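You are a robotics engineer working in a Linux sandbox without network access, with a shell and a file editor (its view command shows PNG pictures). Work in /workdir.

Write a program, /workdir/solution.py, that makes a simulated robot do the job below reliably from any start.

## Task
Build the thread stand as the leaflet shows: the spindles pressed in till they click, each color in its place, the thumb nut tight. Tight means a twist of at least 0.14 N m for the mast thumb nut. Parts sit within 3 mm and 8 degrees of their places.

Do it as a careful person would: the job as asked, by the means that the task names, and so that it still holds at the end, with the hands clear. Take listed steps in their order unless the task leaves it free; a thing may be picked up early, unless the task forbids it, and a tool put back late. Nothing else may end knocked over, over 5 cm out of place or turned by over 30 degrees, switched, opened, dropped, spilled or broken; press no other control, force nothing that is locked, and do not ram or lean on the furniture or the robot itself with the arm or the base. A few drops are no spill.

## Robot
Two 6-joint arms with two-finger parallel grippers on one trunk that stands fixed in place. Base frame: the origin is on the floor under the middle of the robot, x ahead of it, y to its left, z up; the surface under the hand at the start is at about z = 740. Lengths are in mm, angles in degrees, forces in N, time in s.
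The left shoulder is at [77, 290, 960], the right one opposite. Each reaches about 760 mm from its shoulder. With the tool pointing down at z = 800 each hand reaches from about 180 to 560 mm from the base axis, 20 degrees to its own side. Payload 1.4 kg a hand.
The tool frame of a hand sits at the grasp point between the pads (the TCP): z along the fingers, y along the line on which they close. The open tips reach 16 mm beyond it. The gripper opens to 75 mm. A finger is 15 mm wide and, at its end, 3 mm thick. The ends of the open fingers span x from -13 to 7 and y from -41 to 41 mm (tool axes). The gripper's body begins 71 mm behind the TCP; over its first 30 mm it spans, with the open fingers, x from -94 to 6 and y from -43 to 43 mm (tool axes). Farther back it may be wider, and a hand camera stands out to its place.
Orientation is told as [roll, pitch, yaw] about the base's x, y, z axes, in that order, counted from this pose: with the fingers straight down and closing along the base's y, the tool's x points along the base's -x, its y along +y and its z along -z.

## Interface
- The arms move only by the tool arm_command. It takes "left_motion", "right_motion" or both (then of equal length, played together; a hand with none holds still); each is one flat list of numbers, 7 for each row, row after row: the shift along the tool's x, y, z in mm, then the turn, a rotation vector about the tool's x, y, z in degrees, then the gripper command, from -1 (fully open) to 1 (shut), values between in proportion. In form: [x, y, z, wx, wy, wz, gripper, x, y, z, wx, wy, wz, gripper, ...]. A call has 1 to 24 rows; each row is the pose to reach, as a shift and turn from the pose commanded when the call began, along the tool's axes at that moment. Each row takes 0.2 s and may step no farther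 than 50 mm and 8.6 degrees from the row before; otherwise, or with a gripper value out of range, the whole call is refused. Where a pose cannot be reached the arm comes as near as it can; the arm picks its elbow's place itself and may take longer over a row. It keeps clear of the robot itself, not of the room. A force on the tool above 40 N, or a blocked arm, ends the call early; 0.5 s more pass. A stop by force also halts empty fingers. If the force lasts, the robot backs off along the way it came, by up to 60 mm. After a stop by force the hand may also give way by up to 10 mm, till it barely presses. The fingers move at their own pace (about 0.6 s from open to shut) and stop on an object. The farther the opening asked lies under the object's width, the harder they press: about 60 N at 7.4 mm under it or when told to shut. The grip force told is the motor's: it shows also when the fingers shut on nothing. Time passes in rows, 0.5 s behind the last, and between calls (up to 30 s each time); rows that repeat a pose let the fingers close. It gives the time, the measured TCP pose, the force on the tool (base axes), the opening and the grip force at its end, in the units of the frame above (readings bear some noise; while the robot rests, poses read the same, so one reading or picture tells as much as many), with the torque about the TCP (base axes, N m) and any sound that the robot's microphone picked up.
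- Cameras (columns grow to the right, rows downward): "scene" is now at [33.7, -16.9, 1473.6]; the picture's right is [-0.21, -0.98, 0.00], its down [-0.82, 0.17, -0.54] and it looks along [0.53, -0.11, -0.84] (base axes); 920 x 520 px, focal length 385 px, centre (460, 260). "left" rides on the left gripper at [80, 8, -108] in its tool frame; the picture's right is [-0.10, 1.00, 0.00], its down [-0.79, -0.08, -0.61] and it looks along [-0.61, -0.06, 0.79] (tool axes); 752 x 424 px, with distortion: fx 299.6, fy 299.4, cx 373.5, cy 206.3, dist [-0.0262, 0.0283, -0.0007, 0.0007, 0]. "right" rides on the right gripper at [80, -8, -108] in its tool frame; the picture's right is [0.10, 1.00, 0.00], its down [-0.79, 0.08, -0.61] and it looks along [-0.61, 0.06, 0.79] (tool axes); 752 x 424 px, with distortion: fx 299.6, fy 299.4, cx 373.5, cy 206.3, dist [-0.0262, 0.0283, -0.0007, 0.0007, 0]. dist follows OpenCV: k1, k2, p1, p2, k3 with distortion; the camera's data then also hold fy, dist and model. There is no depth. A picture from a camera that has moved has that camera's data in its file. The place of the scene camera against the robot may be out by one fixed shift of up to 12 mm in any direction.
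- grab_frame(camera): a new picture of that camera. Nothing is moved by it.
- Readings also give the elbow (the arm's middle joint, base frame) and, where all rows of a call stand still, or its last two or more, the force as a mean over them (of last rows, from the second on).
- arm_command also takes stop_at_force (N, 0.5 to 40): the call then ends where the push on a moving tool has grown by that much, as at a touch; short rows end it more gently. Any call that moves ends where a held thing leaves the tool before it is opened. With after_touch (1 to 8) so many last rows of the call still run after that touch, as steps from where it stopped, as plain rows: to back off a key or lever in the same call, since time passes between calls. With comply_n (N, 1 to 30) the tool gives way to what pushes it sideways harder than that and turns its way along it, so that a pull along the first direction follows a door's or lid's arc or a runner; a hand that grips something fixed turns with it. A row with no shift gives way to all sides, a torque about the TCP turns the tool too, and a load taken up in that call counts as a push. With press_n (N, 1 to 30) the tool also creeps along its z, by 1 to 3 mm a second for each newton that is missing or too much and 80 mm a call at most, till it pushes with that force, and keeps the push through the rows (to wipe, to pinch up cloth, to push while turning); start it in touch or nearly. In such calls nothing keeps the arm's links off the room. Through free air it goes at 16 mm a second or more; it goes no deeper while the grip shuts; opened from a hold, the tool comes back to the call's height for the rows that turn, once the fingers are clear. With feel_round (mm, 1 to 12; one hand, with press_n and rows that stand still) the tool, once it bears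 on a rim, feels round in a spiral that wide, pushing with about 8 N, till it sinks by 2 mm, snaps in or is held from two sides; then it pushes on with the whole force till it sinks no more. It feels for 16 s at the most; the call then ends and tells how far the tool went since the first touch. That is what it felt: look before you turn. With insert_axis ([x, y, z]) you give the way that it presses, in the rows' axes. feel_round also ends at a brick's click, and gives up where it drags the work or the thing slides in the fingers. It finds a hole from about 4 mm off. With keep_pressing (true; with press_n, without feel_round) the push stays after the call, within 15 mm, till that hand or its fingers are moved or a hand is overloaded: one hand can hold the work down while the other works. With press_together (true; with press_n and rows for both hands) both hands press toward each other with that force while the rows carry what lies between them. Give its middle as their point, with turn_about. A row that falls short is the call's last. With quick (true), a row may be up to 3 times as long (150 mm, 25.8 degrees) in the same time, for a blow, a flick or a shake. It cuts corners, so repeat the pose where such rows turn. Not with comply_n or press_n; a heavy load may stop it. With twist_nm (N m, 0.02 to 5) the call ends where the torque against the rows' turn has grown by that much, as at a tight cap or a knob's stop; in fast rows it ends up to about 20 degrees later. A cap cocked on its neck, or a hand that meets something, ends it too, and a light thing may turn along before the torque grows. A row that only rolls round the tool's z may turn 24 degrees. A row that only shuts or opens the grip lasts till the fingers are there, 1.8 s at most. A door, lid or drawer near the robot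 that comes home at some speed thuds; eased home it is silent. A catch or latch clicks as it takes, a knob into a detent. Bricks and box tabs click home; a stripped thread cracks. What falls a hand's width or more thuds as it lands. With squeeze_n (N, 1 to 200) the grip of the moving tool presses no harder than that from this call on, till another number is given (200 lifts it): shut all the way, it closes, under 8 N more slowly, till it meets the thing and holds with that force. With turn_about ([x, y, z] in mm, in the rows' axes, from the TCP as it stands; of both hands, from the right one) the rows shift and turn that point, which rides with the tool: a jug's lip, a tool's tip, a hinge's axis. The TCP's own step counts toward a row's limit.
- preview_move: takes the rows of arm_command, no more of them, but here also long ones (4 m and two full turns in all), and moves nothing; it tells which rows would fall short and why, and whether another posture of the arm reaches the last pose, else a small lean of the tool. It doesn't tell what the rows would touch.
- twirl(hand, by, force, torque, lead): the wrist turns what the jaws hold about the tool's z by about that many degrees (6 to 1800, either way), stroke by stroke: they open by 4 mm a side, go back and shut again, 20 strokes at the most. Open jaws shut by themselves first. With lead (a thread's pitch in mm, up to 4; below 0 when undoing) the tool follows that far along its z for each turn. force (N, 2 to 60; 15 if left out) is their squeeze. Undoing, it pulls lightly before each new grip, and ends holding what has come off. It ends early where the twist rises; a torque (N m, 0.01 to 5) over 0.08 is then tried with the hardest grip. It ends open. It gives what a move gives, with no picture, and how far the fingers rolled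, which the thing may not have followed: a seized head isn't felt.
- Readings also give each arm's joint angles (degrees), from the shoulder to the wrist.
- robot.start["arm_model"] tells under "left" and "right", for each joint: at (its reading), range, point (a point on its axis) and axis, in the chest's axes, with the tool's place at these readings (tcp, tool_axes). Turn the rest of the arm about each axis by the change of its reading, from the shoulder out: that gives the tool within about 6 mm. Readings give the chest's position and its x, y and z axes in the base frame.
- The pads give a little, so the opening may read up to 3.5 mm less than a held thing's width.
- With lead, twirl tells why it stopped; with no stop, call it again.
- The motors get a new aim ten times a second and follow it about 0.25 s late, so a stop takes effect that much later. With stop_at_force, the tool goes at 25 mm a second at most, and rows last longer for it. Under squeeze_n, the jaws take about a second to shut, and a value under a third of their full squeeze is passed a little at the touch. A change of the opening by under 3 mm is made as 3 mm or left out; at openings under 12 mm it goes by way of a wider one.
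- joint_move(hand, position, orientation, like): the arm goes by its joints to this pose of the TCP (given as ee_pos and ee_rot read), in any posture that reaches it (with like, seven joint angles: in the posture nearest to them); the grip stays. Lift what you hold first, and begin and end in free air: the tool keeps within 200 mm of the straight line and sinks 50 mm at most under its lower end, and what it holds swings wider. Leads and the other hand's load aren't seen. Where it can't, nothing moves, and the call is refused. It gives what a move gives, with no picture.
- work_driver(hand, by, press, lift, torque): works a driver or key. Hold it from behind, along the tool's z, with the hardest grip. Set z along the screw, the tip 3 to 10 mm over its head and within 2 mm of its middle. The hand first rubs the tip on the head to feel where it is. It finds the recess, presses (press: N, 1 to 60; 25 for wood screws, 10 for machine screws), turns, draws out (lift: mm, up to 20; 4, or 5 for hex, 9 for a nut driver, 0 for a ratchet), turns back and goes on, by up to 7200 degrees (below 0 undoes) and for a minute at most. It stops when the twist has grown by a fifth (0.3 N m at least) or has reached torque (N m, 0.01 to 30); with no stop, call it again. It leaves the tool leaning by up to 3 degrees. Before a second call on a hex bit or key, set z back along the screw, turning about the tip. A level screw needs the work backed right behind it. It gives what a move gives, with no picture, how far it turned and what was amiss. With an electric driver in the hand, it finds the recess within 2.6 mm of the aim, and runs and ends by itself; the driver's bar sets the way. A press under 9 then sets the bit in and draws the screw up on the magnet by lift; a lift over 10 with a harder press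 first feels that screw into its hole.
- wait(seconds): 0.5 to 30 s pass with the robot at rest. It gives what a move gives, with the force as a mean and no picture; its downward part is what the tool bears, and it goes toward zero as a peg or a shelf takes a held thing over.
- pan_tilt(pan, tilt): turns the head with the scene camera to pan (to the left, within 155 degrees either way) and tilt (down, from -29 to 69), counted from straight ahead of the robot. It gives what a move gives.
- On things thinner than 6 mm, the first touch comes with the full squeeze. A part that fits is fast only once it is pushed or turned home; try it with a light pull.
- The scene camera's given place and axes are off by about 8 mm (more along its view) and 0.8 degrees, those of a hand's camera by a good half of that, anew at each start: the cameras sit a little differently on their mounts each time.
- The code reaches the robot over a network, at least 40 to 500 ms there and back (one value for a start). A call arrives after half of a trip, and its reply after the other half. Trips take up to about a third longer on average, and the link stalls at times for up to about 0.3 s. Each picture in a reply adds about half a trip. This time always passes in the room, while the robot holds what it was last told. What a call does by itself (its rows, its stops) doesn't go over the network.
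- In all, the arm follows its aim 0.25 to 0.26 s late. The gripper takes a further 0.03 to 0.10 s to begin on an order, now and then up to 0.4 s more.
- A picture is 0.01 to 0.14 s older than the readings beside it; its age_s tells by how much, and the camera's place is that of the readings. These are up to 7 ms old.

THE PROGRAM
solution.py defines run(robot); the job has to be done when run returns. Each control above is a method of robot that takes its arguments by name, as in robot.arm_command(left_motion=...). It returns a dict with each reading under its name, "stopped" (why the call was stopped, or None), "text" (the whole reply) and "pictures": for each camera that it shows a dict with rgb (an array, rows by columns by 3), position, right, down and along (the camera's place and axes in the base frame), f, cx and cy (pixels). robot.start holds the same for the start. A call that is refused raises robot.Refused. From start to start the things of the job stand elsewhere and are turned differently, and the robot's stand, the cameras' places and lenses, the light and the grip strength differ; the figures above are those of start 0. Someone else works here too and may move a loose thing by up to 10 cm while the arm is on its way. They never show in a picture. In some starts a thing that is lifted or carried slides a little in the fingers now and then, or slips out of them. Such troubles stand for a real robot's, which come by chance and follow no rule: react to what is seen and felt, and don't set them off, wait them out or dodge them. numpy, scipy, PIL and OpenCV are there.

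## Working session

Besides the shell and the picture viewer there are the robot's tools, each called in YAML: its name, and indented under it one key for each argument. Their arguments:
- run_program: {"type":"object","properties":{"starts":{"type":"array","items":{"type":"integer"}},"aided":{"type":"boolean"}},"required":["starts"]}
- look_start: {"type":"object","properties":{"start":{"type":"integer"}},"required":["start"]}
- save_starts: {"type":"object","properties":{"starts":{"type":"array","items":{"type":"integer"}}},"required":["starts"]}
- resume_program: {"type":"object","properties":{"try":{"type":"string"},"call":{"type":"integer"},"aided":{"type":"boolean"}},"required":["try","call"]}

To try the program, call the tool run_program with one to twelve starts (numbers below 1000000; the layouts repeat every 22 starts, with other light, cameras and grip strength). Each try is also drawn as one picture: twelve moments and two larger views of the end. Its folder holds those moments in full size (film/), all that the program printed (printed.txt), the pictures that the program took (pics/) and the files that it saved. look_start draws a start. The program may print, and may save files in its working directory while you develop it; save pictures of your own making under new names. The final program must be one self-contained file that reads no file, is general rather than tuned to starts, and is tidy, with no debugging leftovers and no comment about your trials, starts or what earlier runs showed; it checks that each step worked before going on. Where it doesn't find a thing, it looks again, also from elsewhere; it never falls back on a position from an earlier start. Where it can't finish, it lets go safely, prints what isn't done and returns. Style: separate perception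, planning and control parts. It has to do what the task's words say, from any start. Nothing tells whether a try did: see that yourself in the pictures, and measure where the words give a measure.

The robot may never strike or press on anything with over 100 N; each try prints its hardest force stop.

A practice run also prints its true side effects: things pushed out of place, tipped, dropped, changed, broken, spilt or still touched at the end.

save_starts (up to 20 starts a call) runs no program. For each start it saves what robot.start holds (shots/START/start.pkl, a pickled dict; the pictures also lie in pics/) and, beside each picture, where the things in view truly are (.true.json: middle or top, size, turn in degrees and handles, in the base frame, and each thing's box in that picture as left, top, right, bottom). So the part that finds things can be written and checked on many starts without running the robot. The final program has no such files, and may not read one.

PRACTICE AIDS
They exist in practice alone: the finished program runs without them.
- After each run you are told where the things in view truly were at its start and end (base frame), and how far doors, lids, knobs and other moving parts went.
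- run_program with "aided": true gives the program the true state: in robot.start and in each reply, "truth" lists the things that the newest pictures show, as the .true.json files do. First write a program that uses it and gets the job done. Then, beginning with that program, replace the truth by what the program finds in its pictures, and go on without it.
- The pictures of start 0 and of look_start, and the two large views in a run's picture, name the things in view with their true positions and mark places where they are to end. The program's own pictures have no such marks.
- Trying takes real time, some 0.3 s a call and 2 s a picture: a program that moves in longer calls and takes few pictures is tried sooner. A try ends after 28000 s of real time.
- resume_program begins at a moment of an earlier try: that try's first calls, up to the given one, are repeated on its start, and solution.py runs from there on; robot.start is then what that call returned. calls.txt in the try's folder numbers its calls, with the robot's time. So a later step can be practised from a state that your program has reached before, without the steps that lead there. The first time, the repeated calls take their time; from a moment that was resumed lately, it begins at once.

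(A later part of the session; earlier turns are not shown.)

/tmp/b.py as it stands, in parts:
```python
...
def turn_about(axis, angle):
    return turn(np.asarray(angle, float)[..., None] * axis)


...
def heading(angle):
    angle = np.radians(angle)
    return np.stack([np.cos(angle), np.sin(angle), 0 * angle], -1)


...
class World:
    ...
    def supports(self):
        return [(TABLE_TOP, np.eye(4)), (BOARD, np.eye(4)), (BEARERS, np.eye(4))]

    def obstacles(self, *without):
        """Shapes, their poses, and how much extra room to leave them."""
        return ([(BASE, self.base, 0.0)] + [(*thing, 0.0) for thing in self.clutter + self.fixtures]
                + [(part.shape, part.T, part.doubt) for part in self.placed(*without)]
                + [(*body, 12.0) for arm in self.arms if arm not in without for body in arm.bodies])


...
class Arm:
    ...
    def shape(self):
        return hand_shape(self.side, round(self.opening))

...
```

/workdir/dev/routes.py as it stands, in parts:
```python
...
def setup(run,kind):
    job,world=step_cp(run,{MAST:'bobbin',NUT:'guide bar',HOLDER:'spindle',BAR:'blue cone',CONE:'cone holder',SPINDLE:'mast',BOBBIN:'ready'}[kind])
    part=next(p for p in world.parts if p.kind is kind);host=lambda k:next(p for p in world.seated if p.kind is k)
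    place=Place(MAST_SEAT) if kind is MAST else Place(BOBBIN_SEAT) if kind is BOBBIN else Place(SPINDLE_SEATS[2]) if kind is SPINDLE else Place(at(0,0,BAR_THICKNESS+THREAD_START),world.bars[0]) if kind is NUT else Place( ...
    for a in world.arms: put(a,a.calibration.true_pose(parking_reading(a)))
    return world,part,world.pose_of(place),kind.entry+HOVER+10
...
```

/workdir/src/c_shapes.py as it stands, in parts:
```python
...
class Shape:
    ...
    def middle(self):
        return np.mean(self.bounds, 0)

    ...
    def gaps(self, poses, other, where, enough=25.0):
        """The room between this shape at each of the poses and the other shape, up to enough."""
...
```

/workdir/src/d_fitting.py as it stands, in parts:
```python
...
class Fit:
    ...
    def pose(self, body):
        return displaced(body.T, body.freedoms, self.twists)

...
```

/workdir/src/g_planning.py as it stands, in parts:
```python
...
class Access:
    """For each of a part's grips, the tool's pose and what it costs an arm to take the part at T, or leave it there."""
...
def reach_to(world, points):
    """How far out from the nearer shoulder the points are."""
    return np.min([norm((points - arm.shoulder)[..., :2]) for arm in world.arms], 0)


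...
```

```bash
cd /workdir && cat dev/cp.py dev/inject.py dev/routes.py dev/ed.py dev/solution_dev.py; cat dev/lg.sh dev/sm.sh
```

```text
"load a checkpoint offline"
import sys,glob,types
sys.path[:0]=['/workdir/src','/workdir/dev']
from n_job import *
import tracing,n_job
tracing.STATE['file']=sys.stdout
class Dummy:
    Refused=Exception;start={}
def load(run,n):
    d=sorted(glob.glob(f'/workdir/runs/{run}'))[-1]
    job=tracing.restore(Dummy(),f'{d}/cp_{n}.pkl')
    for a in job.world.arms: a.snags=getattr(a,'snags',[])
    return job,job.world
def names(world,*without):
    return ['table','board','bearers','base']+['clutter']*len(world.clutter)+['trunk','beyond']+[p.name for p in world.placed(*without)]+[a.name+x for a in world.arms if a not in without for x in(' hand',' forearm')]
def show_gaps(arm,world,q):
    obs=[(*s,0.) for s in world.supports()]+world.obstacles(arm,arm.held);T=arm.tools_at(q[None]);fg=forearm_gaps(arm,q[None],obs)[:,0]
    print(q.round(),'slack %.0f'%arm.chain.slack(q),place_of(T[0]).round(),[(n,round(float(arm.shape.gaps(T,o,w,40.)[0])),round(float(f)),d) for n,(o,w,d),f in zip(names(world,arm,arm.held),obs,fg) if min(arm.shape.gaps(T,o,w,40.)[0],f)<20+d])
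def why(arm,world,part,T,tool,opening,rise):
    hand=hand_shape(arm.side,opening);wo=[part,*world.arms];obs=[(*s,0) for s in world.supports()]+world.obstacles(*wo)
    for n,st in (('at',tool),('back',backed(tool,50)),('up',shifted(tool,rise*Z)),('back20',backed(tool,20))):
        q=arm.postures_for(st[None]);print(n,q[0].round(),'slack %.1f'%arm.chain.slack(q)[0],'self %.1f'%hand.gaps(st[None],part.shape,T,9.)[0],'fore %.0f'%forearm_gaps(arm,q,obs).min(),[(k,round(float(g),1)) for k,(o,w,d) in zip(names(world,*wo),obs) if (g:=hand.gaps(st[None],o,w,9.)[0])<9])
"drops parts on purpose, to try the recovery"
import sys;sys.path[:0]=['/workdir/src','/workdir/dev']
import n_job,tracing,traceback
from n_job import *
LOW=[.05]
def install(drops,seed):
    rng=np.random.default_rng(seed);follow=Arm.follow
    def dropping(self,route):
        p=self.held
        if p and drops.get(p.kind.name,0)>0 and sys._getframe(2).f_code.co_name=='carry_over' and not getattr(p,'dropped',0):
            drops[p.kind.name]-=1;p.dropped=1
            route=[self.chain.nearest(self.aim),*route[1:]]
            qs=np.concatenate([np.linspace(a,b,int(norm(b-a)/2)+2)[:-1] for a,b in zip(route,route[1:])]+[[route[-1]]]);k=int(rng.uniform(LOW[0],.98)*len(qs))
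            self.play(self.chain.forward(qs[:k+1])[0])
            tracing.log('INJECT drop',p.name,p.middle.round())
            self.grip=float(1-2*(self.opening+5)/75);rest=np.r_[qs[k:k+4],[qs[min(k+3,len(qs)-1)]]*2];aims=self.chain.forward(rest)[0]
            self._send(inverse(self.aim)@aims);self.aim=aims[-1]
            self.close(20)
            tracing.log('INJECT failed to drop')
            return follow(self,[route[0],route[-1]])
        return follow(self,route)
    Arm.follow=dropping
def run_with(robot,drops,body):
    install(drops,int(abs(robot.start['left_ee_pos'][0]*10+robot.start['right_ee_pos'][1]*1000)))
    job=Job(tracing.Spy(robot));w=job.world;job.to_do+=['x']*9
    try: body(job,w,job.get_ready());print('done')
    except Exception as e: tracing.log(traceback.format_exc());print('FAILED',repr(e))
    finally: job.finish();tracing.log('END',tracing.STATE['clock']);tracing.save()
def spindles(job,w,c):
    job.awkward=[];job.fit(MAST,[Place(MAST_SEAT)]);n_job.ATTEMPTS=6
    for s in SPINDLE_SEATS:
        try: job.fit(SPINDLE,[Place(s)])
        except Mishap as e:
            print('FAILED',e);job.finish();w.parts=[p for p in w.parts if p.place or not getattr(p,'dropped',0)]
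def rounds(job,w,c):
    n_job.ATTEMPTS=6;job.fit(BOBBIN,[Place(BOBBIN_SEAT)]);job.fit(MAST,[Place(MAST_SEAT)]);sp=job.fit(SPINDLE,[Place(s) for s in SPINDLE_SEATS])
    hs=job.fit(HOLDER,[Place(at(0,0,COLLAR),s) for s in sp]);job.fit(CONE,[Place(at(0,0,FLANGE),h) for h in hs],c)
def tall(job,w,c):
    n_job.ATTEMPTS=5
    job.awkward=[];mast,=job.fit(MAST,[Place(MAST_SEAT)]);bar,=job.fit(BAR,[Place(at(0,0,MAST_SHOULDER),mast)]);nut,=(p for p in w.parts if p.kind is NUT)
    job.persist(job.install,nut,Place(at(0,0,BAR_THICKNESS+THREAD_START),bar))
import sys,re,glob
sys.path[:0]=['/workdir/dev','/workdir/src']
from cp import *
import g_planning
def step_cp(run,name):
    n=[int(l[1:].split()[0]) for l in open(glob.glob(f'/workdir/runs/{run}/log.txt')[0]) if f'STEP {name}' in l]
    return load(run,n[-1])
def setup(run,kind):
    job,world=step_cp(run,{MAST:'bobbin',NUT:'guide bar',HOLDER:'spindle',BAR:'blue cone',CONE:'cone holder',SPINDLE:'mast',BOBBIN:'ready'}[kind])
    part=next(p for p in world.parts if p.kind is kind);host=lambda k:next(p for p in world.seated if p.kind is k)
    place=Place(MAST_SEAT) if kind is MAST else Place(BOBBIN_SEAT) if kind is BOBBIN else Place(SPINDLE_SEATS[2]) if kind is SPINDLE else Place(at(0,0,BAR_THICKNESS+THREAD_START),world.bars[0]) if kind is NUT else Place(at(0,0,COLLAR),host(SPINDLE)) if kind is HOLDER else Place(at(0,0,FLANGE),host(HOLDER)) if kind is CONE else Place(at(0,0,MAST_SHOULDER),host(MAST))
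    for a in world.arms: put(a,a.calibration.true_pose(parking_reading(a)))
    return world,part,world.pose_of(place),kind.entry+HOVER+10
def put(a,T):
    a.posture=a.postures_for(T);a.tool=T
    if a.held: a.held.T=T@a.in_hand
def lifted(world,part,goal,rise):
    tr=plan_transfer(world,part,goal,rise);arm=tr.arm
    arm.held=part;arm.in_hand=inverse(tr.grip.holding);arm.opening=tr.grip.width or 20;arm.release_opening=opening_for(part.kind,tr.grip)
    put(arm,shifted(part.T@tr.tool_on_part,LIFT*Z))
    return arm,tr
def show(arm,route):
    part=arm.held
    for a,b in zip(route,route[1:]):
        Ts=arm.tools_at(np.linspace(a,b,4))@arm.in_hand
        print('   ',' '.join('%s/%.0f'%(apply(T,part.shape.middle).round().astype(int).tolist(),angle_between(axis_of(T),Z)) for T in Ts))
if __name__=='__main__':
  for kind in [eval(k) for k in sys.argv[1:]]:
    for run in ('041_start80','041_start81','041_start83','041_start86','041_start87','041_start94'):
        world,part,goal,rise=setup(run,kind);arm,tr=lifted(world,part,goal,rise)
        if not tr.final: continue
        g=plan_placing(arm,world,goal,rise);print(run,part.name,arm.name)
        show(arm,plan_route(arm,world,arm.postures_for(raised(g,rise)@inverse(arm.in_hand))))
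def P(p): return p if '/' in p else f'/workdir/src/{p}.py'
def sub(path,old,new,count=1):
    path=P(path);s=open(path).read();assert old in s,(path,old);open(path,'w').write(s.replace(old,new,count))
def between(path,a,b,new):
    path=P(path);s=open(path).read();i=s.index(a);j=s.index(b,i) if b else len(s);open(path,'w').write(s[:i]+new+s[j:])
import sys;sys.path[:0]=['/workdir/src','/workdir/dev']
import n_job,tracing,traceback
def run(robot):
    try: n_job.run(tracing.Spy(robot))
    except Exception: tracing.log(traceback.format_exc());print(traceback.format_exc())
    finally: tracing.log('END',tracing.STATE['clock']);tracing.save()
#!/bin/bash
# lg.sh [run-glob] [grep -v pattern]
d=$(ls -d /workdir/runs/${1:-*} | tail -1); sed 's/  */ /g; s/\[ /[/g; s/ \]/]/g' $d/log.txt | grep -v "${2:-zzzz}" | cut -c1-${3:-200}
#!/bin/bash
# sm.sh NNN : summary of a batch
for d in /workdir/runs/$1_start*; do
echo "== $(basename $d): $(tail -1 $d/log.txt | cut -c1-40) | steps $(grep -c STEP $d/log.txt) taps $(grep -c ' bear' $d/log.txt) rubs $(grep -c ' rub ' $d/log.txt) staged $(grep -c set_down $d/log.txt) | $(cat $d/printed.txt | tail -3 | cut -c1-200)"
grep "MISHAP\|moved?\|thud\|crack\|Error" $d/log.txt | sed 's/  */ /g; s/; the commanded pose is now the measured one//' | cut -c1-${2:-150} | head -${3:-8}
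done
```

```bash
cd /workdir && cat dev/tracing.py | head -150; ls runs; ls runs/* | tail -30; df -h . | tail -1
```

```text
"development traces"
import time,pickle,numpy as np,cv2,traceback,sys
np.set_printoptions(precision=2,suppress=True,linewidth=200)
from a_geometry import *
STATE={'truth':[],'n':0,'origin':np.zeros(3),'file':None,'t0':time.time(),'clock':0}
SHOTS=[]
def log(*a):
    if STATE['file'] is None: STATE['file']=open('log.txt','w',buffering=1)
    print(f"#{STATE['n']}",*a,file=STATE['file'])
NAMES={'bobbin':'wound bobbin','thumb nut':'mast thumb nut','mast':'square mast'}
def truth_of(part,T=None):
    T=part.T if T is None else T
    if T is None: return None
    ts=[t for t in STATE['truth'] if 'centre' in t and (t['name']==NAMES.get(part.name,part.name) or part.colour and t['name']==part.colour+' thread cone')]
    return min(ts,key=lambda t:norm(np.array(t['centre'])-STATE['origin']-apply(T,part.shape.middle))) if ts else None
def err(part,T=None):
    t=truth_of(part,T)
    if not t: return ''
    T=part.T if T is None else T;m=part.shape.middle if part.kind.name!='cone' else np.array([0,0,29.])
    return f"err{(apply(T,m)-(np.array(t['centre'])-STATE['origin'])).round(1)} tilt {angle_between(axis_of(T),Z):.1f}/{t['tilt']}"
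def tru(*names): return ' '.join(f"{t['name'].split()[-1]}{np.array(t['centre'])-STATE['origin']} y{t['yaw']} t{t['tilt']}" for t in STATE['truth'] if t['name'] in names)
def dump(view,items,tag):
    SHOTS.append(dict(jpg=cv2.imencode('.jpg',view.rgb.astype(np.uint8),[cv2.IMWRITE_JPEG_QUALITY,96,cv2.IMWRITE_JPEG_SAMPLING_FACTOR,cv2.IMWRITE_JPEG_SAMPLING_FACTOR_444])[1],camera=view.camera,focal=view.focal,centre=view.centre,dist=view.distortion,blocked=np.packbits(view.blocked),tag=f"{tag}#{STATE['n']}",cam='hand',items=items,truth=STATE['truth'],origin=STATE['origin'],occ=[T for s,T in view.occluders]));view.shot=len(SHOTS)-1
def save(): pickle.dump(SHOTS,open('shots.pkl','wb'))
def desc(T):
    z=axis_of(T);return f"az{bearing(z):.0f} tilt{angle_between(z,-Z):.0f} lean{np.degrees(np.arcsin(T[2,1])):.0f}"
def push(self):
    _, points, axes = self.chain.forward(self.posture);levers = np.cross(axes, place_of(self.reading) - points) / 1000
    return axes_of(self.calibration.robot_base) @ np.linalg.solve(levers.T @ (levers / self.STIFFNESS[:, None]) * 1000, place_of(self.aim) - place_of(self.reading))
def state(arm,goal):
    d=difference(arm.lead,goal).round(1);return f"off{d} push{push(arm).round(1)} F{arm.read('ft_force')} w{arm.opening}"
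def checkpoint(job,name):
    from c_things import Kind,Grip,BOBBIN,NUT,HOLDER,CONE,SPINDLE,MAST,BAR
    K=[BOBBIN,NUT,HOLDER,CONE,SPINDLE,MAST,BAR];link=job.link;r=link.robot;link.robot=None;rd=link.readings;link.readings=None
    class P(pickle.Pickler):
        def persistent_id(s,o):
            if isinstance(o,Kind): return ('k',o.name)
            for k in K:
                if o is k.shape: return ('s',k.name)
    P(open(f'cp_{name}.pkl','wb')).dump((job,STATE['origin'],STATE['n']));link.robot=r;link.readings=rd
def restore(robot,path):
    from c_things import BOBBIN,NUT,HOLDER,CONE,SPINDLE,MAST,BAR
    class U(pickle.Unpickler):
        def persistent_load(s,i): k=[k for k in (BOBBIN,NUT,HOLDER,CONE,SPINDLE,MAST,BAR) if k.name==i[1]][0];return k if i[0]=='k' else k.shape
    job,o,STATE['n']=U(open(path,'rb')).load();job.link.robot=Spy(robot);STATE['origin']=o;job.link.readings=robot.start;return job
def trace(what,*a):
    if what=='anchor':
        sg,arm,view,f=a;dump(view,[],arm.name[0]);view.arm=arm
        log('   look',view.shot,arm.name[0],'sup',' '.join(f'{f.support(b):.2f}/{len(f.matches(b))}' for b in sg.bodies if len(f.matches(b))),'ign',len(view.ignored),'tw',f.twists.get(view.freedoms[0],np.zeros(6)).round(1))
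    elif what=='find':
        sg,part,body,f=a
        if f.support()<.4: log('  WEAK find',part.name,'sup %.2f n %d'%(f.support(),len(f.matches())),err(part,f.pose(body)))
        sg.subject=part
    elif what=='recognise':
        r=a[0];part=r.part;b=r.best
        for v in r.views:
            if hasattr(v,'shot'): SHOTS[v.shot]['items']=[i for i in SHOTS[v.shot]['items'] if i[0]=='base']+[(part.kind.name,b.T)]
        log('  recognise',part.name,[getattr(v,'shot',0) for v in r.views],'sup',np.array(b.supports),'lvl',b.is_level,'lead %.2f ev %.0f'%(r.lead,b.evidence),'SURE' if r.is_sure else '-',b.middle.round(),err(part,b.T))
    elif what=='conclude':
        sg,f=a
        for v in sg.views:
            SHOTS[v.shot]['camera']=v.arm.tool@v.arm.mount;SHOTS[v.shot]['items']=[('base',sg.world.base)]+[(p.kind.name,p.T) for p in sg.world.placed()]
        p=getattr(sg,'subject',None)
        if p in sg.parts:
            b=sg.parts[p];log('   fit',p.name,[v.shot for v in sg.views],' '.join(f'{f.support(b,v):.2f}/{len(f.matches(b,v))}' for v in sg.views),f.twists[b.freedoms[0]].round(1),err(p),'base',difference(sg.world.base,np.eye(4))[[0,1,5]].round(1))
    elif what=='lookout': z=axis_of(a[2]);log('   lookout',a[0].name[0],'cost %.1f az %.0f tilt %.0f'%(a[1],bearing(z),angle_between(z,-Z)),place_of(a[2]).round(),'legs',a[3] and len(a[3])-1)
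    elif what=='closed': log('  closed',a[1].name,'w',a[0].opening,'g',a[0].read('grip_force'),'off',difference(a[0].tool,a[2]).round(1))
    elif what=='line_up': log('  line_up',a[1].name,'miss',a[2].round(1),a[3])
    elif what in('bear','turn','rub','slid','pressed'): log(' ',what,state(*a[:2]),*a[2:])
    elif what=='plan':
        p,t=a;log(' PLAN',p.name,p.middle.round(),t and f"{t.arm.name} final={t.final} cost {t.cost:.1f} {desc(p.T@t.tool_on_part)} hold {desc(t.grip.holding)} to {place_of(t.goal).round()}")
    elif what=='drag': log('  DRAG',a[0].name,a[0].middle.round(),a[1].name,desc(a[2]),a[3].round())
    elif what=='set_down': log('  set_down',a[0].name,err(a[0]))
    elif what=='gap': log('  gap %.2f'%a[0].gap,'skew %.1f'%difference(a[0].bar.T,a[0].world.base)[5],tru('mast thumb nut','guide bar','thread stand base'))
    elif what=='stroke': s=a[0];log('  stroke',*a[1:],'turned %.0f'%(bearing(axis_of(s.arm.tool))-s.first),'dz %.1f'%(s.arm.tool-s._tools(s.first))[2,3],'M',s.arm.read('ft_torque'),'w',s.arm.opening)
    elif what=='step': log('STEP',a[1],'clock',STATE['clock'],'real %.0f'%(time.time()-STATE['t0']),'cpu %.0f'%time.process_time());checkpoint(a[0],STATE['n']);save()
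    elif what=='mishap': log('MISHAP',a[1] if type(a[1]).__name__=='Mishap' else 'Error '+repr(a[1]),'@',' < '.join(f.name for f in traceback.extract_tb(a[1].__traceback__)[:0:-1]));checkpoint(a[0],STATE['n']);save()
    else: log(' ',*a)
class Spy:
    KNOWN=('left','right','chest','head','clock','text','truth','pictures','arm_model','taken')
    def __init__(s,robot):
        s.robot=robot;s.start=robot.start;s.Refused=robot.Refused;STATE['truth']=robot.start.get('truth') or [];s.prev={};s.orient()
    def orient(s):
        for t in STATE['truth']:
            if t['name']=='square mast' and not STATE['origin'].any(): b=t['centre'];STATE['origin']=np.array([b[0]-133.5,round((b[1]-185)/10)*10,751.])
    def __getattr__(s,name):
        def call(**k):
            try: r=getattr(s.robot,name)(**k)
            finally: STATE['n']+=1
            STATE['truth']=r.get('truth') or STATE['truth'];STATE['clock']=r.get('clock',STATE['clock']);s.orient()
            if name!='grab_frame':
                extra=[l for l in r['text'].split('\n') if l and (not l.startswith(s.KNOWN) or l.startswith(('left hand','right hand')))]
                if extra: log('  !',name,*[e[:260] for e in extra])
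            return r
        return call
def resumed(robot,path,body):
    import n_job
    job=restore(robot,path)
    for p in job.world.parts:
        for k,v in dict(backdrop=None,lost_at=np.zeros(3),dead_ends=[]).items():
            if not hasattr(p,k): setattr(p,k,v)
    for a in job.world.arms:
        a.update()
        if not hasattr(a,'snags'): a.snags=[]
    try: body(job,job.world)
    except Exception: log(traceback.format_exc());print(traceback.format_exc())
    finally: log('END',STATE['clock']);save()
def cont(job,w,upto=None):
    "continues the job from a checkpoint"
    from n_job import BOBBIN,MAST,SPINDLE,HOLDER,CONE,BAR,NUT,Place,at,BOBBIN_SEAT,MAST_SEAT,SPINDLE_SEATS,COLLAR,FLANGE,MAST_SHOULDER,BAR_THICKNESS,THREAD_START,unseen_parts,Mishap
    import n_job;job.to_do+=['x']*9
    def fit(kind,places,colours=None):
        done=[p for p in w.seated if p.kind is kind];n=len(done)
        r=done+job.fit(kind,places[n:],colours and colours[n:])
        if kind.name==upto: raise StopIteration
        return r
    try:
        fit(BOBBIN,[Place(BOBBIN_SEAT)]);mast,=fit(MAST,[Place(MAST_SEAT)]);sp=fit(SPINDLE,[Place(s) for s in SPINDLE_SEATS])
        hs=fit(HOLDER,[Place(at(0,0,COLLAR),s) for s in sp]);fit(CONE,[Place(at(0,0,FLANGE),h) for h in hs],[p.colour for p in w.parts if p.kind is CONE])
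        bar,=fit(BAR,[Place(at(0,0,MAST_SHOULDER),mast)]);nut,=(p for p in w.parts if p.kind is NUT)
        job.persist(job.fasten,nut,Place(at(0,0,BAR_THICKNESS+THREAD_START),bar));abs(w.skew_of(bar)-.5)>2.5 and job.persist(n_job.centre_bar,w,bar,min(w.skew_of(bar)+5,.5));print('unseen',job.persist(unseen_parts,w))
    except StopIteration: pass
    job.finish()
003_start0
004_start20
005_start20
006_start11
006_start20
006_start7
007_start3
008_start20
009_start20
010_start20
011_start20
012_start20
013_start1
014_start11
015_start11
016_start11
017_start11
018_start11
019_start11
020_start11
021_start11
022_start0
022_start1
022_start13
022_start14
022_start19
022_start21
022_start3
022_start4
022_start6
022_start9
023_start11
023_start12
023_start15
023_start2
024_start10
024_start11
024_start12
024_start15
024_start2
024_start8
025_start2
025_start8
026_start8
027_start0
027_start10
027_start11
027_start12
027_start14
027_start15
027_start2
027_start21
027_start3
027_start4
028_start0
029_start10
030_start45
030_start50
030_start53
030_start60
030_start62
030_start63
030_start65
030_start66
031_start65
032_start65
033_start65
034_start66
035_start66
036_start68
036_start69
036_start70
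036_start71
036_start73
036_start74
036_start76
036_start77
037_start1
037_start15
037_start2
037_start7
038_start78
038_start79
039_start1
039_start15
039_start2
039_start7
040_start10
040_start12
040_start13
040_start17
040_start3
040_start8
041_start80
041_start81
041_start83
041_start86
041_start87
041_start88
041_start89
041_start94
042_start87
043_start87
044_start100
044_start101
044_start102
044_start103
044_start104
044_start105
044_start106
044_start107
044_start108
044_start109
045_start102
045_start103
045_start108
printed.txt
shots.pkl
solution.py

runs/045_start103:
calls.txt
cp_114.pkl
cp_151.pkl
cp_248.pkl
cp_306.pkl
film
film.png
log.txt
pics
printed.txt
shots.pkl
solution.py

runs/045_start108:
calls.txt
cp_121.pkl
cp_170.pkl
cp_47.pkl
film
film.png
log.txt
pics
printed.txt
shots.pkl
solution.py
/dev/vda        252G   14G   68G  17% /
```

```bash
cd /workdir && for d in runs/044_*; do echo "== $d"; cut -c1-140 $d/printed.txt | uniq -c | head -14; done
```

```text
== runs/044_start100
      1 Trouble: the spindle doesn't sit in its place.
      1 The thread stand is built.
== runs/044_start101
      1 Trouble: the cone holder slipped out of the left hand.
      1 Trouble: the blue cone slipped out of the right hand.
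      1 Trouble: the blue cone lies badly in the hand.
      1 The thread stand is built.
== runs/044_start102
      1 Trouble: the left arm was stopped: stopped in row 3 (left hand): the force on the tool passed its limit at 45 N (the readings are from after
      1 Trouble: the mast slipped out of the left hand.
      1 Trouble: the cone holder slipped out of the left hand.
      1 Trouble: the thumb nut slipped out of the right hand.
      1 The thread stand is built.
== runs/044_start103
      1 Trouble: the bobbin isn't where it was.
      1 Trouble: the mast slipped out of the left hand.
      2 Trouble: no hand can get at the mast.
      1 Trouble: the mast doesn't show anywhere.
      1 Trouble: the fingers missed the mast.
      2 Trouble: no hand can get at the mast.
      1 Trouble: the mast isn't where it was.
      2 Trouble: the mast doesn't show anywhere.
      1 Trouble: the mast isn't where it was.
      3 Trouble: the mast doesn't show anywhere.
      1 Stopped: the mast doesn't show anywhere. Not done: mast, spindles, cone holders, cones, guide bar, thumb nut.
== runs/044_start104
      1 The thread stand is built.
== runs/044_start105
      1 The thread stand is built.
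== runs/044_start106
      1 The thread stand is built.
== runs/044_start107
      1 The thread stand is built.
== runs/044_start108
      1 Trouble: the bobbin slipped out of the right hand.
      1 Trouble: the mast slipped out of the left hand.
      2 Trouble: no hand can get at the mast.
      2 Trouble: the mast doesn't show anywhere.
      4 Trouble: no hand can get at the mast.
      1 Trouble: the mast doesn't show anywhere.
      1 Trouble: no hand can get at the mast.
      1 Trouble: the mast doesn't show anywhere.
      2 Trouble: no hand can get at the mast.
      1 Stopped: no hand can get at the mast. Not done: mast, spindles, cone holders, cones, guide bar, thumb nut.
== runs/044_start109
      1 Trouble: the blue cone slipped out of the right hand.
      2 Trouble: the blue cone has slid in the fingers.
      1 Trouble: the right arm was stopped: stopped in row 21 (right hand): the force on the tool passed its limit at 41 N (the readings are from af
      1 Trouble: the thumb nut slipped out of the right hand.
     13 Trouble: the thumb nut doesn't show anywhere.
      1 Stopped: the thumb nut doesn't show anywhere. Not done: thumb nut.
```

```bash
cd /workdir && cat src/a_geometry.py src/b_kinematics.py; sed -n 1,132p src/c_shapes.py | grep -n "def \|class " 
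```

```text
import numpy as np
from scipy.spatial.transform import Rotation

# ======================================================================== geometry
# Poses are 4x4 matrices, or arrays of them. Lengths are in mm, angles in degrees.

X, Y, Z = np.eye(3)
DOWN = np.diag([-1.0, 1.0, -1.0])


def turn(vector):
    vector = np.radians(vector)
    return Rotation.from_rotvec(vector.reshape(-1, 3)).as_matrix().reshape(*vector.shape, 3)


def turn_about(axis, angle):
    return turn(np.asarray(angle, float)[..., None] * axis)


def turn_of(R):
    return np.degrees(Rotation.from_matrix(R.reshape(-1, 3, 3)).as_rotvec()).reshape(R.shape[:-1])


def pose(R=np.eye(3), p=(0, 0, 0)):
    p = np.asarray(p, float)
    T = np.zeros((*np.broadcast_shapes(R.shape[:-2], p.shape[:-1]), 4, 4))
    T[..., :3, :3], T[..., :3, 3], T[..., 3, 3] = R, p, 1
    return T


def at(*p):
    return pose(p=p)


def axes_of(T):
    return T[..., :3, :3]


def place_of(T):
    return T[..., :3, 3]


def axis_of(T):
    return T[..., :3, 2]


def inverse(T):
    R = np.swapaxes(axes_of(T), -1, -2)
    return pose(R, -(R @ T[..., :3, 3:])[..., 0])


def apply(T, points):
    """One pose applied to any array of points, or many poses to one point or one list of points."""
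    points = np.asarray(points, float)
    origin = place_of(T)[..., None, :] if T.ndim > 2 and points.ndim > 1 else place_of(T)
    return points @ np.swapaxes(axes_of(T), -1, -2) + origin


def shifted(T, by):
    return pose(axes_of(T), place_of(T) + by)


def pivoted(T, R, pivot):
    return pose(R, pivot - R @ pivot) @ T


def nudged(T, twist):
    """T shifted by twist[:3] and turned about its own origin by twist[3:], in the outer axes."""
    return pose(turn(twist[..., 3:]) @ axes_of(T), place_of(T) + twist[..., :3])


def moved(T, twist, pivot):
    """T turned about the pivot by twist[3:] and shifted by twist[:3]."""
    return shifted(pivoted(T, turn(twist[..., 3:]), pivot), twist[..., :3])


def difference(T, start):
    """The twist that nudges start into T."""
    rotation = turn_of(axes_of(T) @ np.swapaxes(axes_of(start), -1, -2))
    return np.concatenate([place_of(T) - place_of(start), rotation], -1)


def twist_about(pivot, T, start):
    """The twist about the pivot that moves start into T."""
    return difference(T @ inverse(start) @ at(*pivot), at(*pivot))


def norm(v):
    return np.linalg.norm(v, axis=-1)


def unit(v):
    v = np.asarray(v, float)
    return v / np.maximum(norm(v)[..., None], 1e-9)


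def heading(angle):
    angle = np.radians(angle)
    return np.stack([np.cos(angle), np.sin(angle), 0 * angle], -1)


def bearing(v):
    return np.degrees(np.arctan2(v[..., 1], v[..., 0]))


def wrapped(angle):
    return (angle + 180) % 360 - 180


def angle_between(a, b):
    return np.degrees(np.arccos(np.clip((unit(a) * unit(b)).sum(-1), -1, 1)))


def swing(a, b):
    """The shortest rotation that takes direction a to direction b."""
    axis = np.cross(a, b)
    if norm(axis) < 1e-9:
        axis = np.cross(a, X if abs(unit(a)[0]) < 0.9 else Y)
    return turn(unit(axis) * angle_between(a, b))


def grid(*ranges):
    """All combinations of the values, as one flat array for each range."""
    return [values.ravel() for values in np.meshgrid(*ranges, indexing="ij")]


def steps(reach, step):
    """Values a step apart that cover -reach to reach, 0 among them."""
    count = int(round(reach / step))
    return step * np.arange(-count, count + 1.0)


def eased(length):
    """Shares of a way that start and end gently and never step by more than 1 / length."""
    count = int(length * np.pi / 2) + 2
    return (1 - np.cos(np.pi * np.arange(1, count + 1) / count)) / 2


def tool_pose(p, azimuth=0.0, tilt=0.0, roll=0.0):
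    """The tool at p, its fingers tilted from straight down toward azimuth, then rolled about them."""
    return pose(turn_about(Z, azimuth) @ turn_about(-Y, tilt) @ DOWN @ turn_about(Z, roll), p)
import numpy as np
from a_geometry import *

# ======================================================================== kinematics


class Chain:
    """The joints of one arm in the robot's base frame. side is 1 for the left arm, -1 for the right."""

    LIMITS = np.array([(-148, 173), (-88, 118), (2, 175), (-88, 88), (2, 178), (-118, 118)], float)
    HOME = np.array([0, 0, 90, 90, 90, 0], float)
    UPPER_ARM, FOREARM, WRIST = 264.0, np.hypot(245, 60), 74.0
    STRAIGHT = np.degrees(np.arctan2(60, 245))
    WRIST_IN_TOOL = np.array([-44, 0, -166.3])

    def __init__(self, side):
        self.side = side
        self.points = np.array([(60, 0, 920), (80, 0, 960), (80, 0, 1224), (325, 0, 1284),
                                (325, 0, 1210), (325, 0, 1210)]) + 300 * side * Y
        self.axes = np.array([-side * Z, Y, Y, Y, side * X, side * Z])
        self.tool = pose(DOWN, (281, 300 * side, 1043.7))

    def forward(self, q):
        """The tool's pose, and a point on each joint's axis with that axis."""
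        T = pose(p=np.zeros((*q.shape[:-1], 3)))
        points, axes = [], []
        for j, (point, axis) in enumerate(zip(self.points, self.axes)):
            points.append(apply(T, point))
            axes.append(axes_of(T) @ axis)
            R = turn_about(axis, q[..., j] - self.HOME[j])
            T = T @ pose(R, point - R @ point)
        return T @ self.tool, np.stack(points, -2), np.stack(axes, -2)

    def solve(self, T):
        """The joint angles for these tool poses; out of reach, the elbow's angle falls below its range."""
        wrist = apply(T, self.WRIST_IN_TOOL) - self.points[1] + 20 * X
        azimuth = bearing(wrist)
        M = turn_about(Z, -azimuth) @ axes_of(T) @ DOWN
        lean = np.degrees(np.arcsin(np.clip(-M[..., 1, 2], -1, 1)))
        pitch = np.arctan2(M[..., 0, 2], M[..., 2, 2])
        roll = np.degrees(np.arctan2(M[..., 1, 0], M[..., 1, 1]))
        out = norm(wrist[..., :2]) - 20 + self.WRIST * np.sin(pitch)
        up = wrist[..., 2] + self.WRIST * np.cos(pitch)
        a, b, span = self.UPPER_ARM, self.FOREARM, np.hypot(out, up)
        bend = np.arccos(np.clip((span ** 2 - a * a - b * b) / (2 * a * b), -1, 1))
        shoulder = 90 - np.degrees(np.arctan2(up, out) + np.arctan2(b * np.sin(bend), a + b * np.cos(bend)))
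        elbow = np.degrees(bend) + self.STRAIGHT
        hand = wrapped(np.degrees(pitch) + 180 - shoulder - elbow)
        elbow = np.where(span > a + b, a + b - span, elbow)
        return np.stack([-self.side * azimuth, shoulder, elbow, hand, 90 + self.side * lean, self.side * roll], -1)

    def nearest(self, T):
        """The postures within the joints' limits that come nearest to these tool poses."""
        q = self.solve(T).clip(*self.LIMITS.T)
        q[..., 2] = np.maximum(q[..., 2], self.STRAIGHT + 0.5)
        return q

    def slack(self, q):
        """How many degrees the postures keep from the joints' limits and from a straight elbow."""
        room = np.minimum(q - self.LIMITS[:, 0], self.LIMITS[:, 1] - q).min(-1)
        return np.minimum(room, (q[..., 2] - self.STRAIGHT) / 3)
9:class Shape:
12:    def __init__(self):
15:    def hull(self, points):
22:    def block(self, xs, ys, zs, frame=np.eye(4)):
25:    def rod(self, a, b, radius):
30:    def outline(self, points, closed=True):
35:    def rectangle(self, xs, ys, z):
38:    def box(self, xs, ys, zs, foot=True):
45:    def rim(self, radius, z, centre=(0, 0)):
49:    def frustum(self, low, high, centre=(0, 0), rims=(True, True)):
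57:    def edges(self, eye, spacing):
78:    def hides(self, eye, points, margin=-0.5):
92:    def samples(self):
103:    def bounds(self):
107:    def middle(self):
111:    def radius(self):
114:    def distance(self, points):
120:    def gaps(self, poses, other, where, enough=25.0):
```

```bash
cd /workdir && export OMP_NUM_THREADS=1 OPENBLAS_NUM_THREADS=1 && time python3 dev/routes.py MAST NUT 2>&1 | cut -c1-150; sed -n 90,132p src/c_shapes.py
```

```text
041_start80 mast left
    [133, 185, 44]/90 [157, 151, 121]/78 [170, 122, 209]/67 [169, 100, 305]/59
    [169, 100, 305]/59 [157, 40, 253]/35 [111, 3, 208]/15 [39, 0, 163]/0
041_start81 mast left
    [133, 185, 44]/90 [157, 150, 118]/77 [169, 120, 204]/67 [168, 97, 299]/58
    [168, 97, 299]/58 [156, 38, 248]/35 [110, 3, 205]/15 [38, 0, 163]/0
041_start83 mast left
    [133, 185, 44]/90 [173, 162, 120]/70 [195, 139, 214]/42 [188, 122, 327]/24
    [188, 122, 327]/24 [149, 70, 269]/15 [98, 28, 214]/7 [39, 0, 163]/0
041_start86 mast left
    [134, 185, 44]/90 [211, 104, 154]/70 [245, 44, 317]/59 [215, 19, 504]/64
    [215, 19, 504]/64 [198, -17, 374]/48 [136, -23, 253]/26 [39, 0, 163]/0
041_start87 mast left
    [133, 185, 44]/90 [153, 156, 129]/87 [159, 131, 219]/82 [149, 113, 311]/75
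    [149, 113, 311]/75 [131, 59, 254]/52 [91, 18, 203]/27 [34, -3, 163]/0
041_start94 mast left
    [133, 185, 44]/90 [158, 151, 117]/78 [172, 122, 201]/67 [172, 99, 294]/58
    [172, 99, 294]/58 [161, 39, 246]/34 [114, 3, 205]/14 [38, 0, 163]/0
041_start80 thumb nut right
    [-157, -279, 27]/0 [-141, -274, 92]/0 [-152, -263, 168]/0 [-192, -249, 242]/0
    [-192, -249, 242]/0 [-103, -191, 268]/2 [-22, -106, 270]/2 [35, 2, 245]/1
041_start81 thumb nut right
    [-40, -199, 38]/0 [2, -188, 106]/7 [28, -175, 184]/14 [35, -160, 269]/21
    [35, -160, 269]/21 [45, -107, 263]/14 [45, -54, 255]/7 [37, 0, 246]/0
041_start83 thumb nut left
    [-103, -114, 27]/0 [-104, -115, 98]/0 [-116, -105, 171]/0 [-139, -84, 242]/0
    [-139, -84, 242]/0 [-77, -68, 248]/0 [-17, -39, 249]/0 [37, 1, 245]/0
041_start86 thumb nut right
    [124, -45, 38]/0 [124, -44, 54]/0 [124, -44, 71]/0 [124, -45, 88]/0
    [124, -45, 88]/0 [130, -40, 159]/9 [126, -38, 232]/18 [112, -39, 305]/27
    [112, -39, 305]/27 [89, -26, 284]/18 [63, -12, 264]/10 [35, 2, 246]/0
041_start87 thumb nut right
    [-121, 89, 27]/0 [-121, 90, 43]/0 [-121, 90, 60]/0 [-121, 89, 77]/0
    [-121, 89, 77]/0 [-95, 112, 152]/8 [-80, 124, 234]/16 [-77, 123, 320]/23
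    [-77, 123, 320]/23 [-31, 89, 294]/16 [6, 47, 269]/8 [33, -2, 246]/0
041_start94 thumb nut right
    [-101, -8, 27]/0 [-97, 58, 105]/8 [-117, 115, 193]/16 [-159, 155, 287]/24
    [-159, 155, 287]/24 [-81, 121, 277]/16 [-14, 68, 263]/8 [39, -1, 245]/0

    @cached_property
    def samples(self):
        """The solids' corners, and points between them on the surface."""
        between_corners = []
        for corners in self.corners:
            for face in ConvexHull(corners).simplices:
                for a, b in zip(corners[face], corners[np.roll(face, 1)]):
                    between_corners.append(np.linspace(a, b, min(int(norm(b - a) / 9) + 2, 60)))
        points = np.concatenate(between_corners)
        return np.concatenate([*self.corners, points[np.unique((points / 11).round(), axis=0, return_index=True)[1]]])

    @cached_property
    def bounds(self):
        return self.samples.min(0), self.samples.max(0)

    @cached_property
    def middle(self):
        return np.mean(self.bounds, 0)

    @cached_property
    def radius(self):
        return norm(self.samples - self.middle).max()

    def distance(self, points):
        """About how far the points lie outside, never too much."""
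        columns = points.reshape(-1, 3).T
        outside = [(planes[:, :3] @ columns + planes[:, 3:]).max(0) for planes in self.solids]
        return np.min(outside, 0).reshape(points.shape[:-1])

    def gaps(self, poses, other, where, enough=25.0):
        """The room between this shape at each of the poses and the other shape, up to enough."""
        relative = inverse(where) @ poses
        gaps = np.full(len(poses), enough)
        near = np.flatnonzero(other.distance(apply(relative, self.middle)) < self.radius + enough)
        for a, b, T in ((self, other, relative[near]), (other, self, inverse(relative[near]))):
            within = b.distance(apply(T, a.middle)) < a.radius + enough
            samples = np.c_[a.samples, np.ones(len(a.samples))].T.astype(np.float32)
            x, y, z = (T[within, i].astype(np.float32) @ samples for i in range(3))
            low, high = np.float32(b.bounds[0] - enough), np.float32(b.bounds[1] + enough)
            close = (x > low[0]) & (x < high[0]) & (y > low[1]) & (y < high[1]) & (z > low[2]) & (z < high[2])
            np.minimum.at(gaps, near[within][close.nonzero()[0]], b.distance(np.c_[x[close], y[close], z[close]]))
        return gaps
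real	0m9.703s
user	0m9.288s
sys	0m0.296s
```

```bash
cd /workdir && grep -h "MISHAP.*slipped out" runs/0{22,23,24,27,30,36,38,41,45}_*/log.txt | sed 's/  */ /g' | cut -c1-190; grep -c . runs/044_start103/calls.txt; head -5 runs/044_start103/calls.txt | cut -c1-200
```

```text
#159 MISHAP the spindle slipped out of the left hand @ check_hold < play < must_play < follow < travel < carry_over < line_up < put_in < install
#453 MISHAP the blue cone slipped out of the right hand @ check_hold < play < must_play < follow < travel < carry_over < line_up < put_in < install
#275 MISHAP the cone holder slipped out of the left hand @ check_hold < play < must_play < follow < travel < carry_over < line_up < put_in < install
#231 MISHAP the mast slipped out of the left hand @ check_hold < play < must_play < nudge < correct < settle < set_down < put_aside < recover
#407 MISHAP the red cone slipped out of the right hand @ check_hold < play < must_play < follow < travel < set_down < fetch < install
#73 MISHAP the cone holder slipped out of the left hand @ check_hold < play < must_play < nudge < correct < shift < take < move_aside
#349 MISHAP the cone holder slipped out of the left hand @ check_hold < play < must_play < follow < travel < carry_over < line_up < put_in < install
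#477 MISHAP the red cone slipped out of the right hand @ check_hold < play < must_play < follow < travel < set_down < fetch < install
1039
1 1.0 s joint_move
2 2.7 s joint_move
3 4.1 s pan_tilt
4 4.4 s grab_frame
5 5.5 s grab_framegrep: runs/038_*/log.txt: No such file or directory
```

```bash
cd /workdir && export OMP_NUM_THREADS=1 OPENBLAS_NUM_THREADS=1 && cat > dev/mastcov.py <<'EOF'
"which lying masts can be gripped"
import sys,time
sys.path[:0]=['/workdir/dev','/workdir/src']
from routes import *
def settle_rod(world,part,mid,az,roll=0):
    "lowest pose of the rod over the solids"
    solids=world.supports()+[(s,T) for s,T,_ in world.obstacles(part,*world.arms)]
    best=None
    for slope in np.arange(-24,25,2.):
        R=turn_about(Z,az)@turn_about(Y,min(part.kind.rests)+slope)@turn_about(Z,roll)
        zs=np.arange(90,-8,-1.);Ts=pose(R,np.c_[np.tile(mid,(len(zs),1)),zs]-R@part.shape.middle)
        g=np.min([part.shape.gaps(Ts,s,T,3.) for s,T in solids],0);k=np.argmax(g<-.3) if (g<-.3).any() else len(zs)
        if k and (best is None or zs[k-1]+abs(slope)*.01<best[0]): best=(zs[k-1]+abs(slope)*.01,Ts[k-1],slope)
    return best
if __name__=='__main__':
  rng=np.random.default_rng(1);res=[]
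  for run in ('041_start80','041_start81','041_start83','041_start86','041_start87','041_start94'):
    world,part,goal,rise=setup(run,MAST)
    for i in range(int(sys.argv[1])):
        foot=np.array([38,0])+rng.uniform(0,1)*np.array([80,200])+rng.normal(size=2)*25;az=rng.uniform(0,360)
        mid=foot+heading(az+rng.normal()*25)[:2]*rng.uniform(0,130)
        b=settle_rod(world,part,mid,az)
        if b is None or b[0]>45: continue
        part.T=b[1];part.level=b[2]==0;part.doubt=2;t=time.time()
        costs=[(Access(a,world,part,part.T,True).costs+[g.cost for g in MAST.grips]) for a in world.arms];c=min(x.min() for x in costs);g=MAST.grips[min(costs,key=lambda x:x.min()).argmin()]
        res.append(c)
        if c>(float(sys.argv[2]) if len(sys.argv)>2 else 1e9): print(run,part.middle.round(),'az %.0f slope %.0f reach %.0f'%(az,b[2],reach_to(world,part.middle)),'cost %.1f cant %d twist %d h %.0f'%(c,g.cant,g.twist,g.holding[2,3]),'%.1fs'%(time.time()-t))
  res=np.array(res);print(len(res),'no grip',np.isinf(res).sum())
EOF
time python3 dev/mastcov.py 25
```

```text
041_start80 [10. 68. 24.] az 163 slope 0 reach 508 cost inf cant 0 twist -36 h 78 0.1s
041_start80 [236.  17.  -5.] az 280 slope 0 reach 700 cost inf cant 0 twist -36 h 78 0.1s
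041_start80 [-14.  85.  24.] az 183 slope 0 reach 496 cost inf cant 0 twist -36 h 78 0.1s
041_start80 [100. 182.   6.] az 88 slope 0 reach 590 cost inf cant 0 twist -36 h 78 0.1s
041_start80 [148. 219.   6.] az 59 slope 0 reach 621 cost inf cant 0 twist -36 h 78 0.2s
041_start80 [ 83. 105.   6.] az 131 slope 0 reach 591 cost inf cant 0 twist -36 h 78 0.1s
041_start80 [69. 88.  6.] az 273 slope 0 reach 570 cost inf cant 0 twist -36 h 78 0.1s
041_start80 [ 79. 101.  18.] az 176 slope -6 reach 585 cost inf cant 0 twist -36 h 78 0.1s
041_start80 [97. 72.  6.] az 277 slope 0 reach 588 cost inf cant 0 twist -36 h 78 0.1s
041_start81 [ 65. 126.   6.] az 131 slope 0 reach 584 cost inf cant 0 twist -36 h 78 0.1s
041_start81 [171.  29.   6.] az 46 slope 0 reach 641 cost inf cant 0 twist -36 h 78 0.2s
041_start81 [161.  52.   6.] az 310 slope 0 reach 639 cost inf cant 0 twist -36 h 78 0.2s
041_start81 [122. 186.   6.] az 43 slope 0 reach 608 cost inf cant 0 twist -36 h 78 0.2s
041_start81 [131. 202.  14.] az 104 slope 0 reach 611 cost inf cant 0 twist -36 h 78 0.1s
041_start81 [ 32. 152.  20.] az 155 slope -6 reach 544 cost inf cant 0 twist -36 h 78 0.1s
041_start81 [ 99. 114.   6.] az 78 slope 0 reach 608 cost inf cant 0 twist -36 h 78 0.1s
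041_start81 [147. 190.   6.] az 48 slope 0 reach 629 cost inf cant 0 twist -36 h 78 0.2s
041_start81 [25. 44. 23.] az 227 slope -6 reach 511 cost inf cant 0 twist -36 h 78 0.2s
041_start81 [130. 226.  14.] az 100 slope 0 reach 601 cost inf cant 0 twist -36 h 78 0.1s
041_start83 [134. 227.   6.] az 24 slope 0 reach 563 cost inf cant 0 twist -36 h 78 0.2s
041_start83 [ 98. 226.   6.] az 71 slope 0 reach 527 cost inf cant 0 twist -36 h 78 0.2s
041_start83 [148.  35.   6.] az 300 slope 0 reach 607 cost inf cant 0 twist -36 h 78 0.1s
041_start83 [135.  -2.   6.] az 249 slope 0 reach 607 cost inf cant 0 twist -36 h 78 0.1s
041_start83 [-17.  58.  24.] az 170 slope 0 reach 443 cost inf cant 0 twist -36 h 78 0.1s
041_start86 [120. 205.   6.] az 199 slope 0 reach 541 cost inf cant 0 twist -36 h 78 0.1s
041_start86 [155. -22.   6.] az 320 slope 0 reach 583 cost inf cant 0 twist -36 h 78 0.2s
041_start86 [103. 139.   6.] az 285 slope 0 reach 549 cost inf cant 0 twist -36 h 78 0.1s
041_start86 [85. 86.  6.] az 264 slope 0 reach 558 cost inf cant 0 twist -36 h 78 0.1s
041_start86 [131.  58.   6.] az 247 slope 0 reach 595 cost inf cant 0 twist -36 h 78 0.1s
041_start86 [114. 163.   6.] az 181 slope 0 reach 550 cost inf cant 0 twist -36 h 78 0.1s
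041_start86 [107. 127.   6.] az 296 slope 0 reach 557 cost inf cant 0 twist -36 h 78 0.2s
041_start86 [152.  79.   6.] az 314 slope 0 reach 620 cost inf cant 0 twist -36 h 78 0.2s
041_start86 [121. 222.   6.] az 129 slope 0 reach 536 cost inf cant 0 twist -36 h 78 0.1s
041_start86 [ 95. 202.   6.] az 141 slope 0 reach 517 cost inf cant 0 twist -36 h 78 0.1s
041_start87 [ 55. 189.   6.] az 133 slope 0 reach 529 cost inf cant 0 twist -36 h 78 0.1s
041_start87 [112. 178.   6.] az 212 slope 0 reach 587 cost inf cant 0 twist -36 h 78 0.1s
041_start87 [ 8. 86. 24.] az 156 slope 0 reach 533 cost inf cant 0 twist -36 h 78 0.1s
041_start87 [ 65. 239.  10.] az 103 slope 0 reach 524 cost inf cant 0 twist -36 h 78 0.1s
041_start87 [ -5. 106.  24.] az 160 slope 0 reach 512 cost inf cant 0 twist -36 h 78 0.1s
041_start87 [-6. 97. 24.] az 185 slope 0 reach 515 cost inf cant 0 twist -36 h 78 0.1s
041_start87 [ 96. 180.  12.] az 132 slope 2 reach 570 cost inf cant 0 twist -36 h 78 0.1s
041_start87 [-10. -99.  37.] az 196 slope 12 reach 457 cost inf cant 0 twist -36 h 78 0.1s
041_start87 [152. -58.   6.] az 311 slope 0 reach 624 cost inf cant 0 twist -36 h 78 0.1s
041_start87 [200.  45.   4.] az 13 slope 6 reach 704 cost inf cant 0 twist -36 h 78 0.1s
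041_start87 [94. 74.  6.] az 115 slope 0 reach 613 cost inf cant 0 twist -36 h 78 0.1s
041_start87 [166. -13.   6.] az 27 slope 0 reach 651 cost inf cant 0 twist -36 h 78 0.1s
041_start87 [ 59. 210.   6.] az 141 slope 0 reach 526 cost inf cant 0 twist -36 h 78 0.1s
041_start87 [ 65. -91.   6.] az 254 slope 0 reach 532 cost inf cant 0 twist -36 h 78 0.1s
041_start94 [ 55. 237.   6.] az 144 slope 0 reach 507 cost inf cant 0 twist -36 h 78 0.1s
041_start94 [165. -57.   6.] az 329 slope 0 reach 634 cost inf cant 0 twist -36 h 78 0.2s
041_start94 [-45.  52.  24.] az 166 slope 0 reach 494 cost inf cant 0 twist -36 h 78 0.1s
041_start94 [10. 59. 24.] az 259 slope 0 reach 538 cost inf cant 0 twist -36 h 78 0.2s
041_start94 [119.  64.   6.] az 301 slope 0 reach 629 cost inf cant 0 twist -36 h 78 0.2s
041_start94 [189. 234.   6.] az 102 slope 0 reach 638 cost inf cant 0 twist -36 h 78 0.1s
041_start94 [89. 47.  6.] az 290 slope 0 reach 605 cost inf cant 0 twist -36 h 78 0.2s
041_start94 [180.  45.   6.] az 319 slope 0 reach 685 cost inf cant 0 twist -36 h 78 0.1s
041_start94 [ 60. 122.   6.] az 104 slope 0 reach 551 cost inf cant 0 twist -36 h 78 0.1s
041_start94 [94. -3.  6.] az 267 slope 0 reach 587 cost inf cant 0 twist -36 h 78 0.1s
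041_start94 [127.  77.   6.] az 54 slope 0 reach 631 cost inf cant 0 twist -36 h 78 0.2s
041_start94 [175.  -3.   6.] az 45 slope 0 reach 661 cost inf cant 0 twist -36 h 78 0.1s
041_start94 [ 41. 188.   6.] az 110 slope 0 reach 508 cost inf cant 0 twist -36 h 78 0.1s
041_start94 [20. 77. 24.] az 214 slope 0 reach 537 cost inf cant 0 twist -36 h 78 0.1s
138 no grip 62
real	0m41.786s
user	0m41.171s
sys	0m0.519s
```

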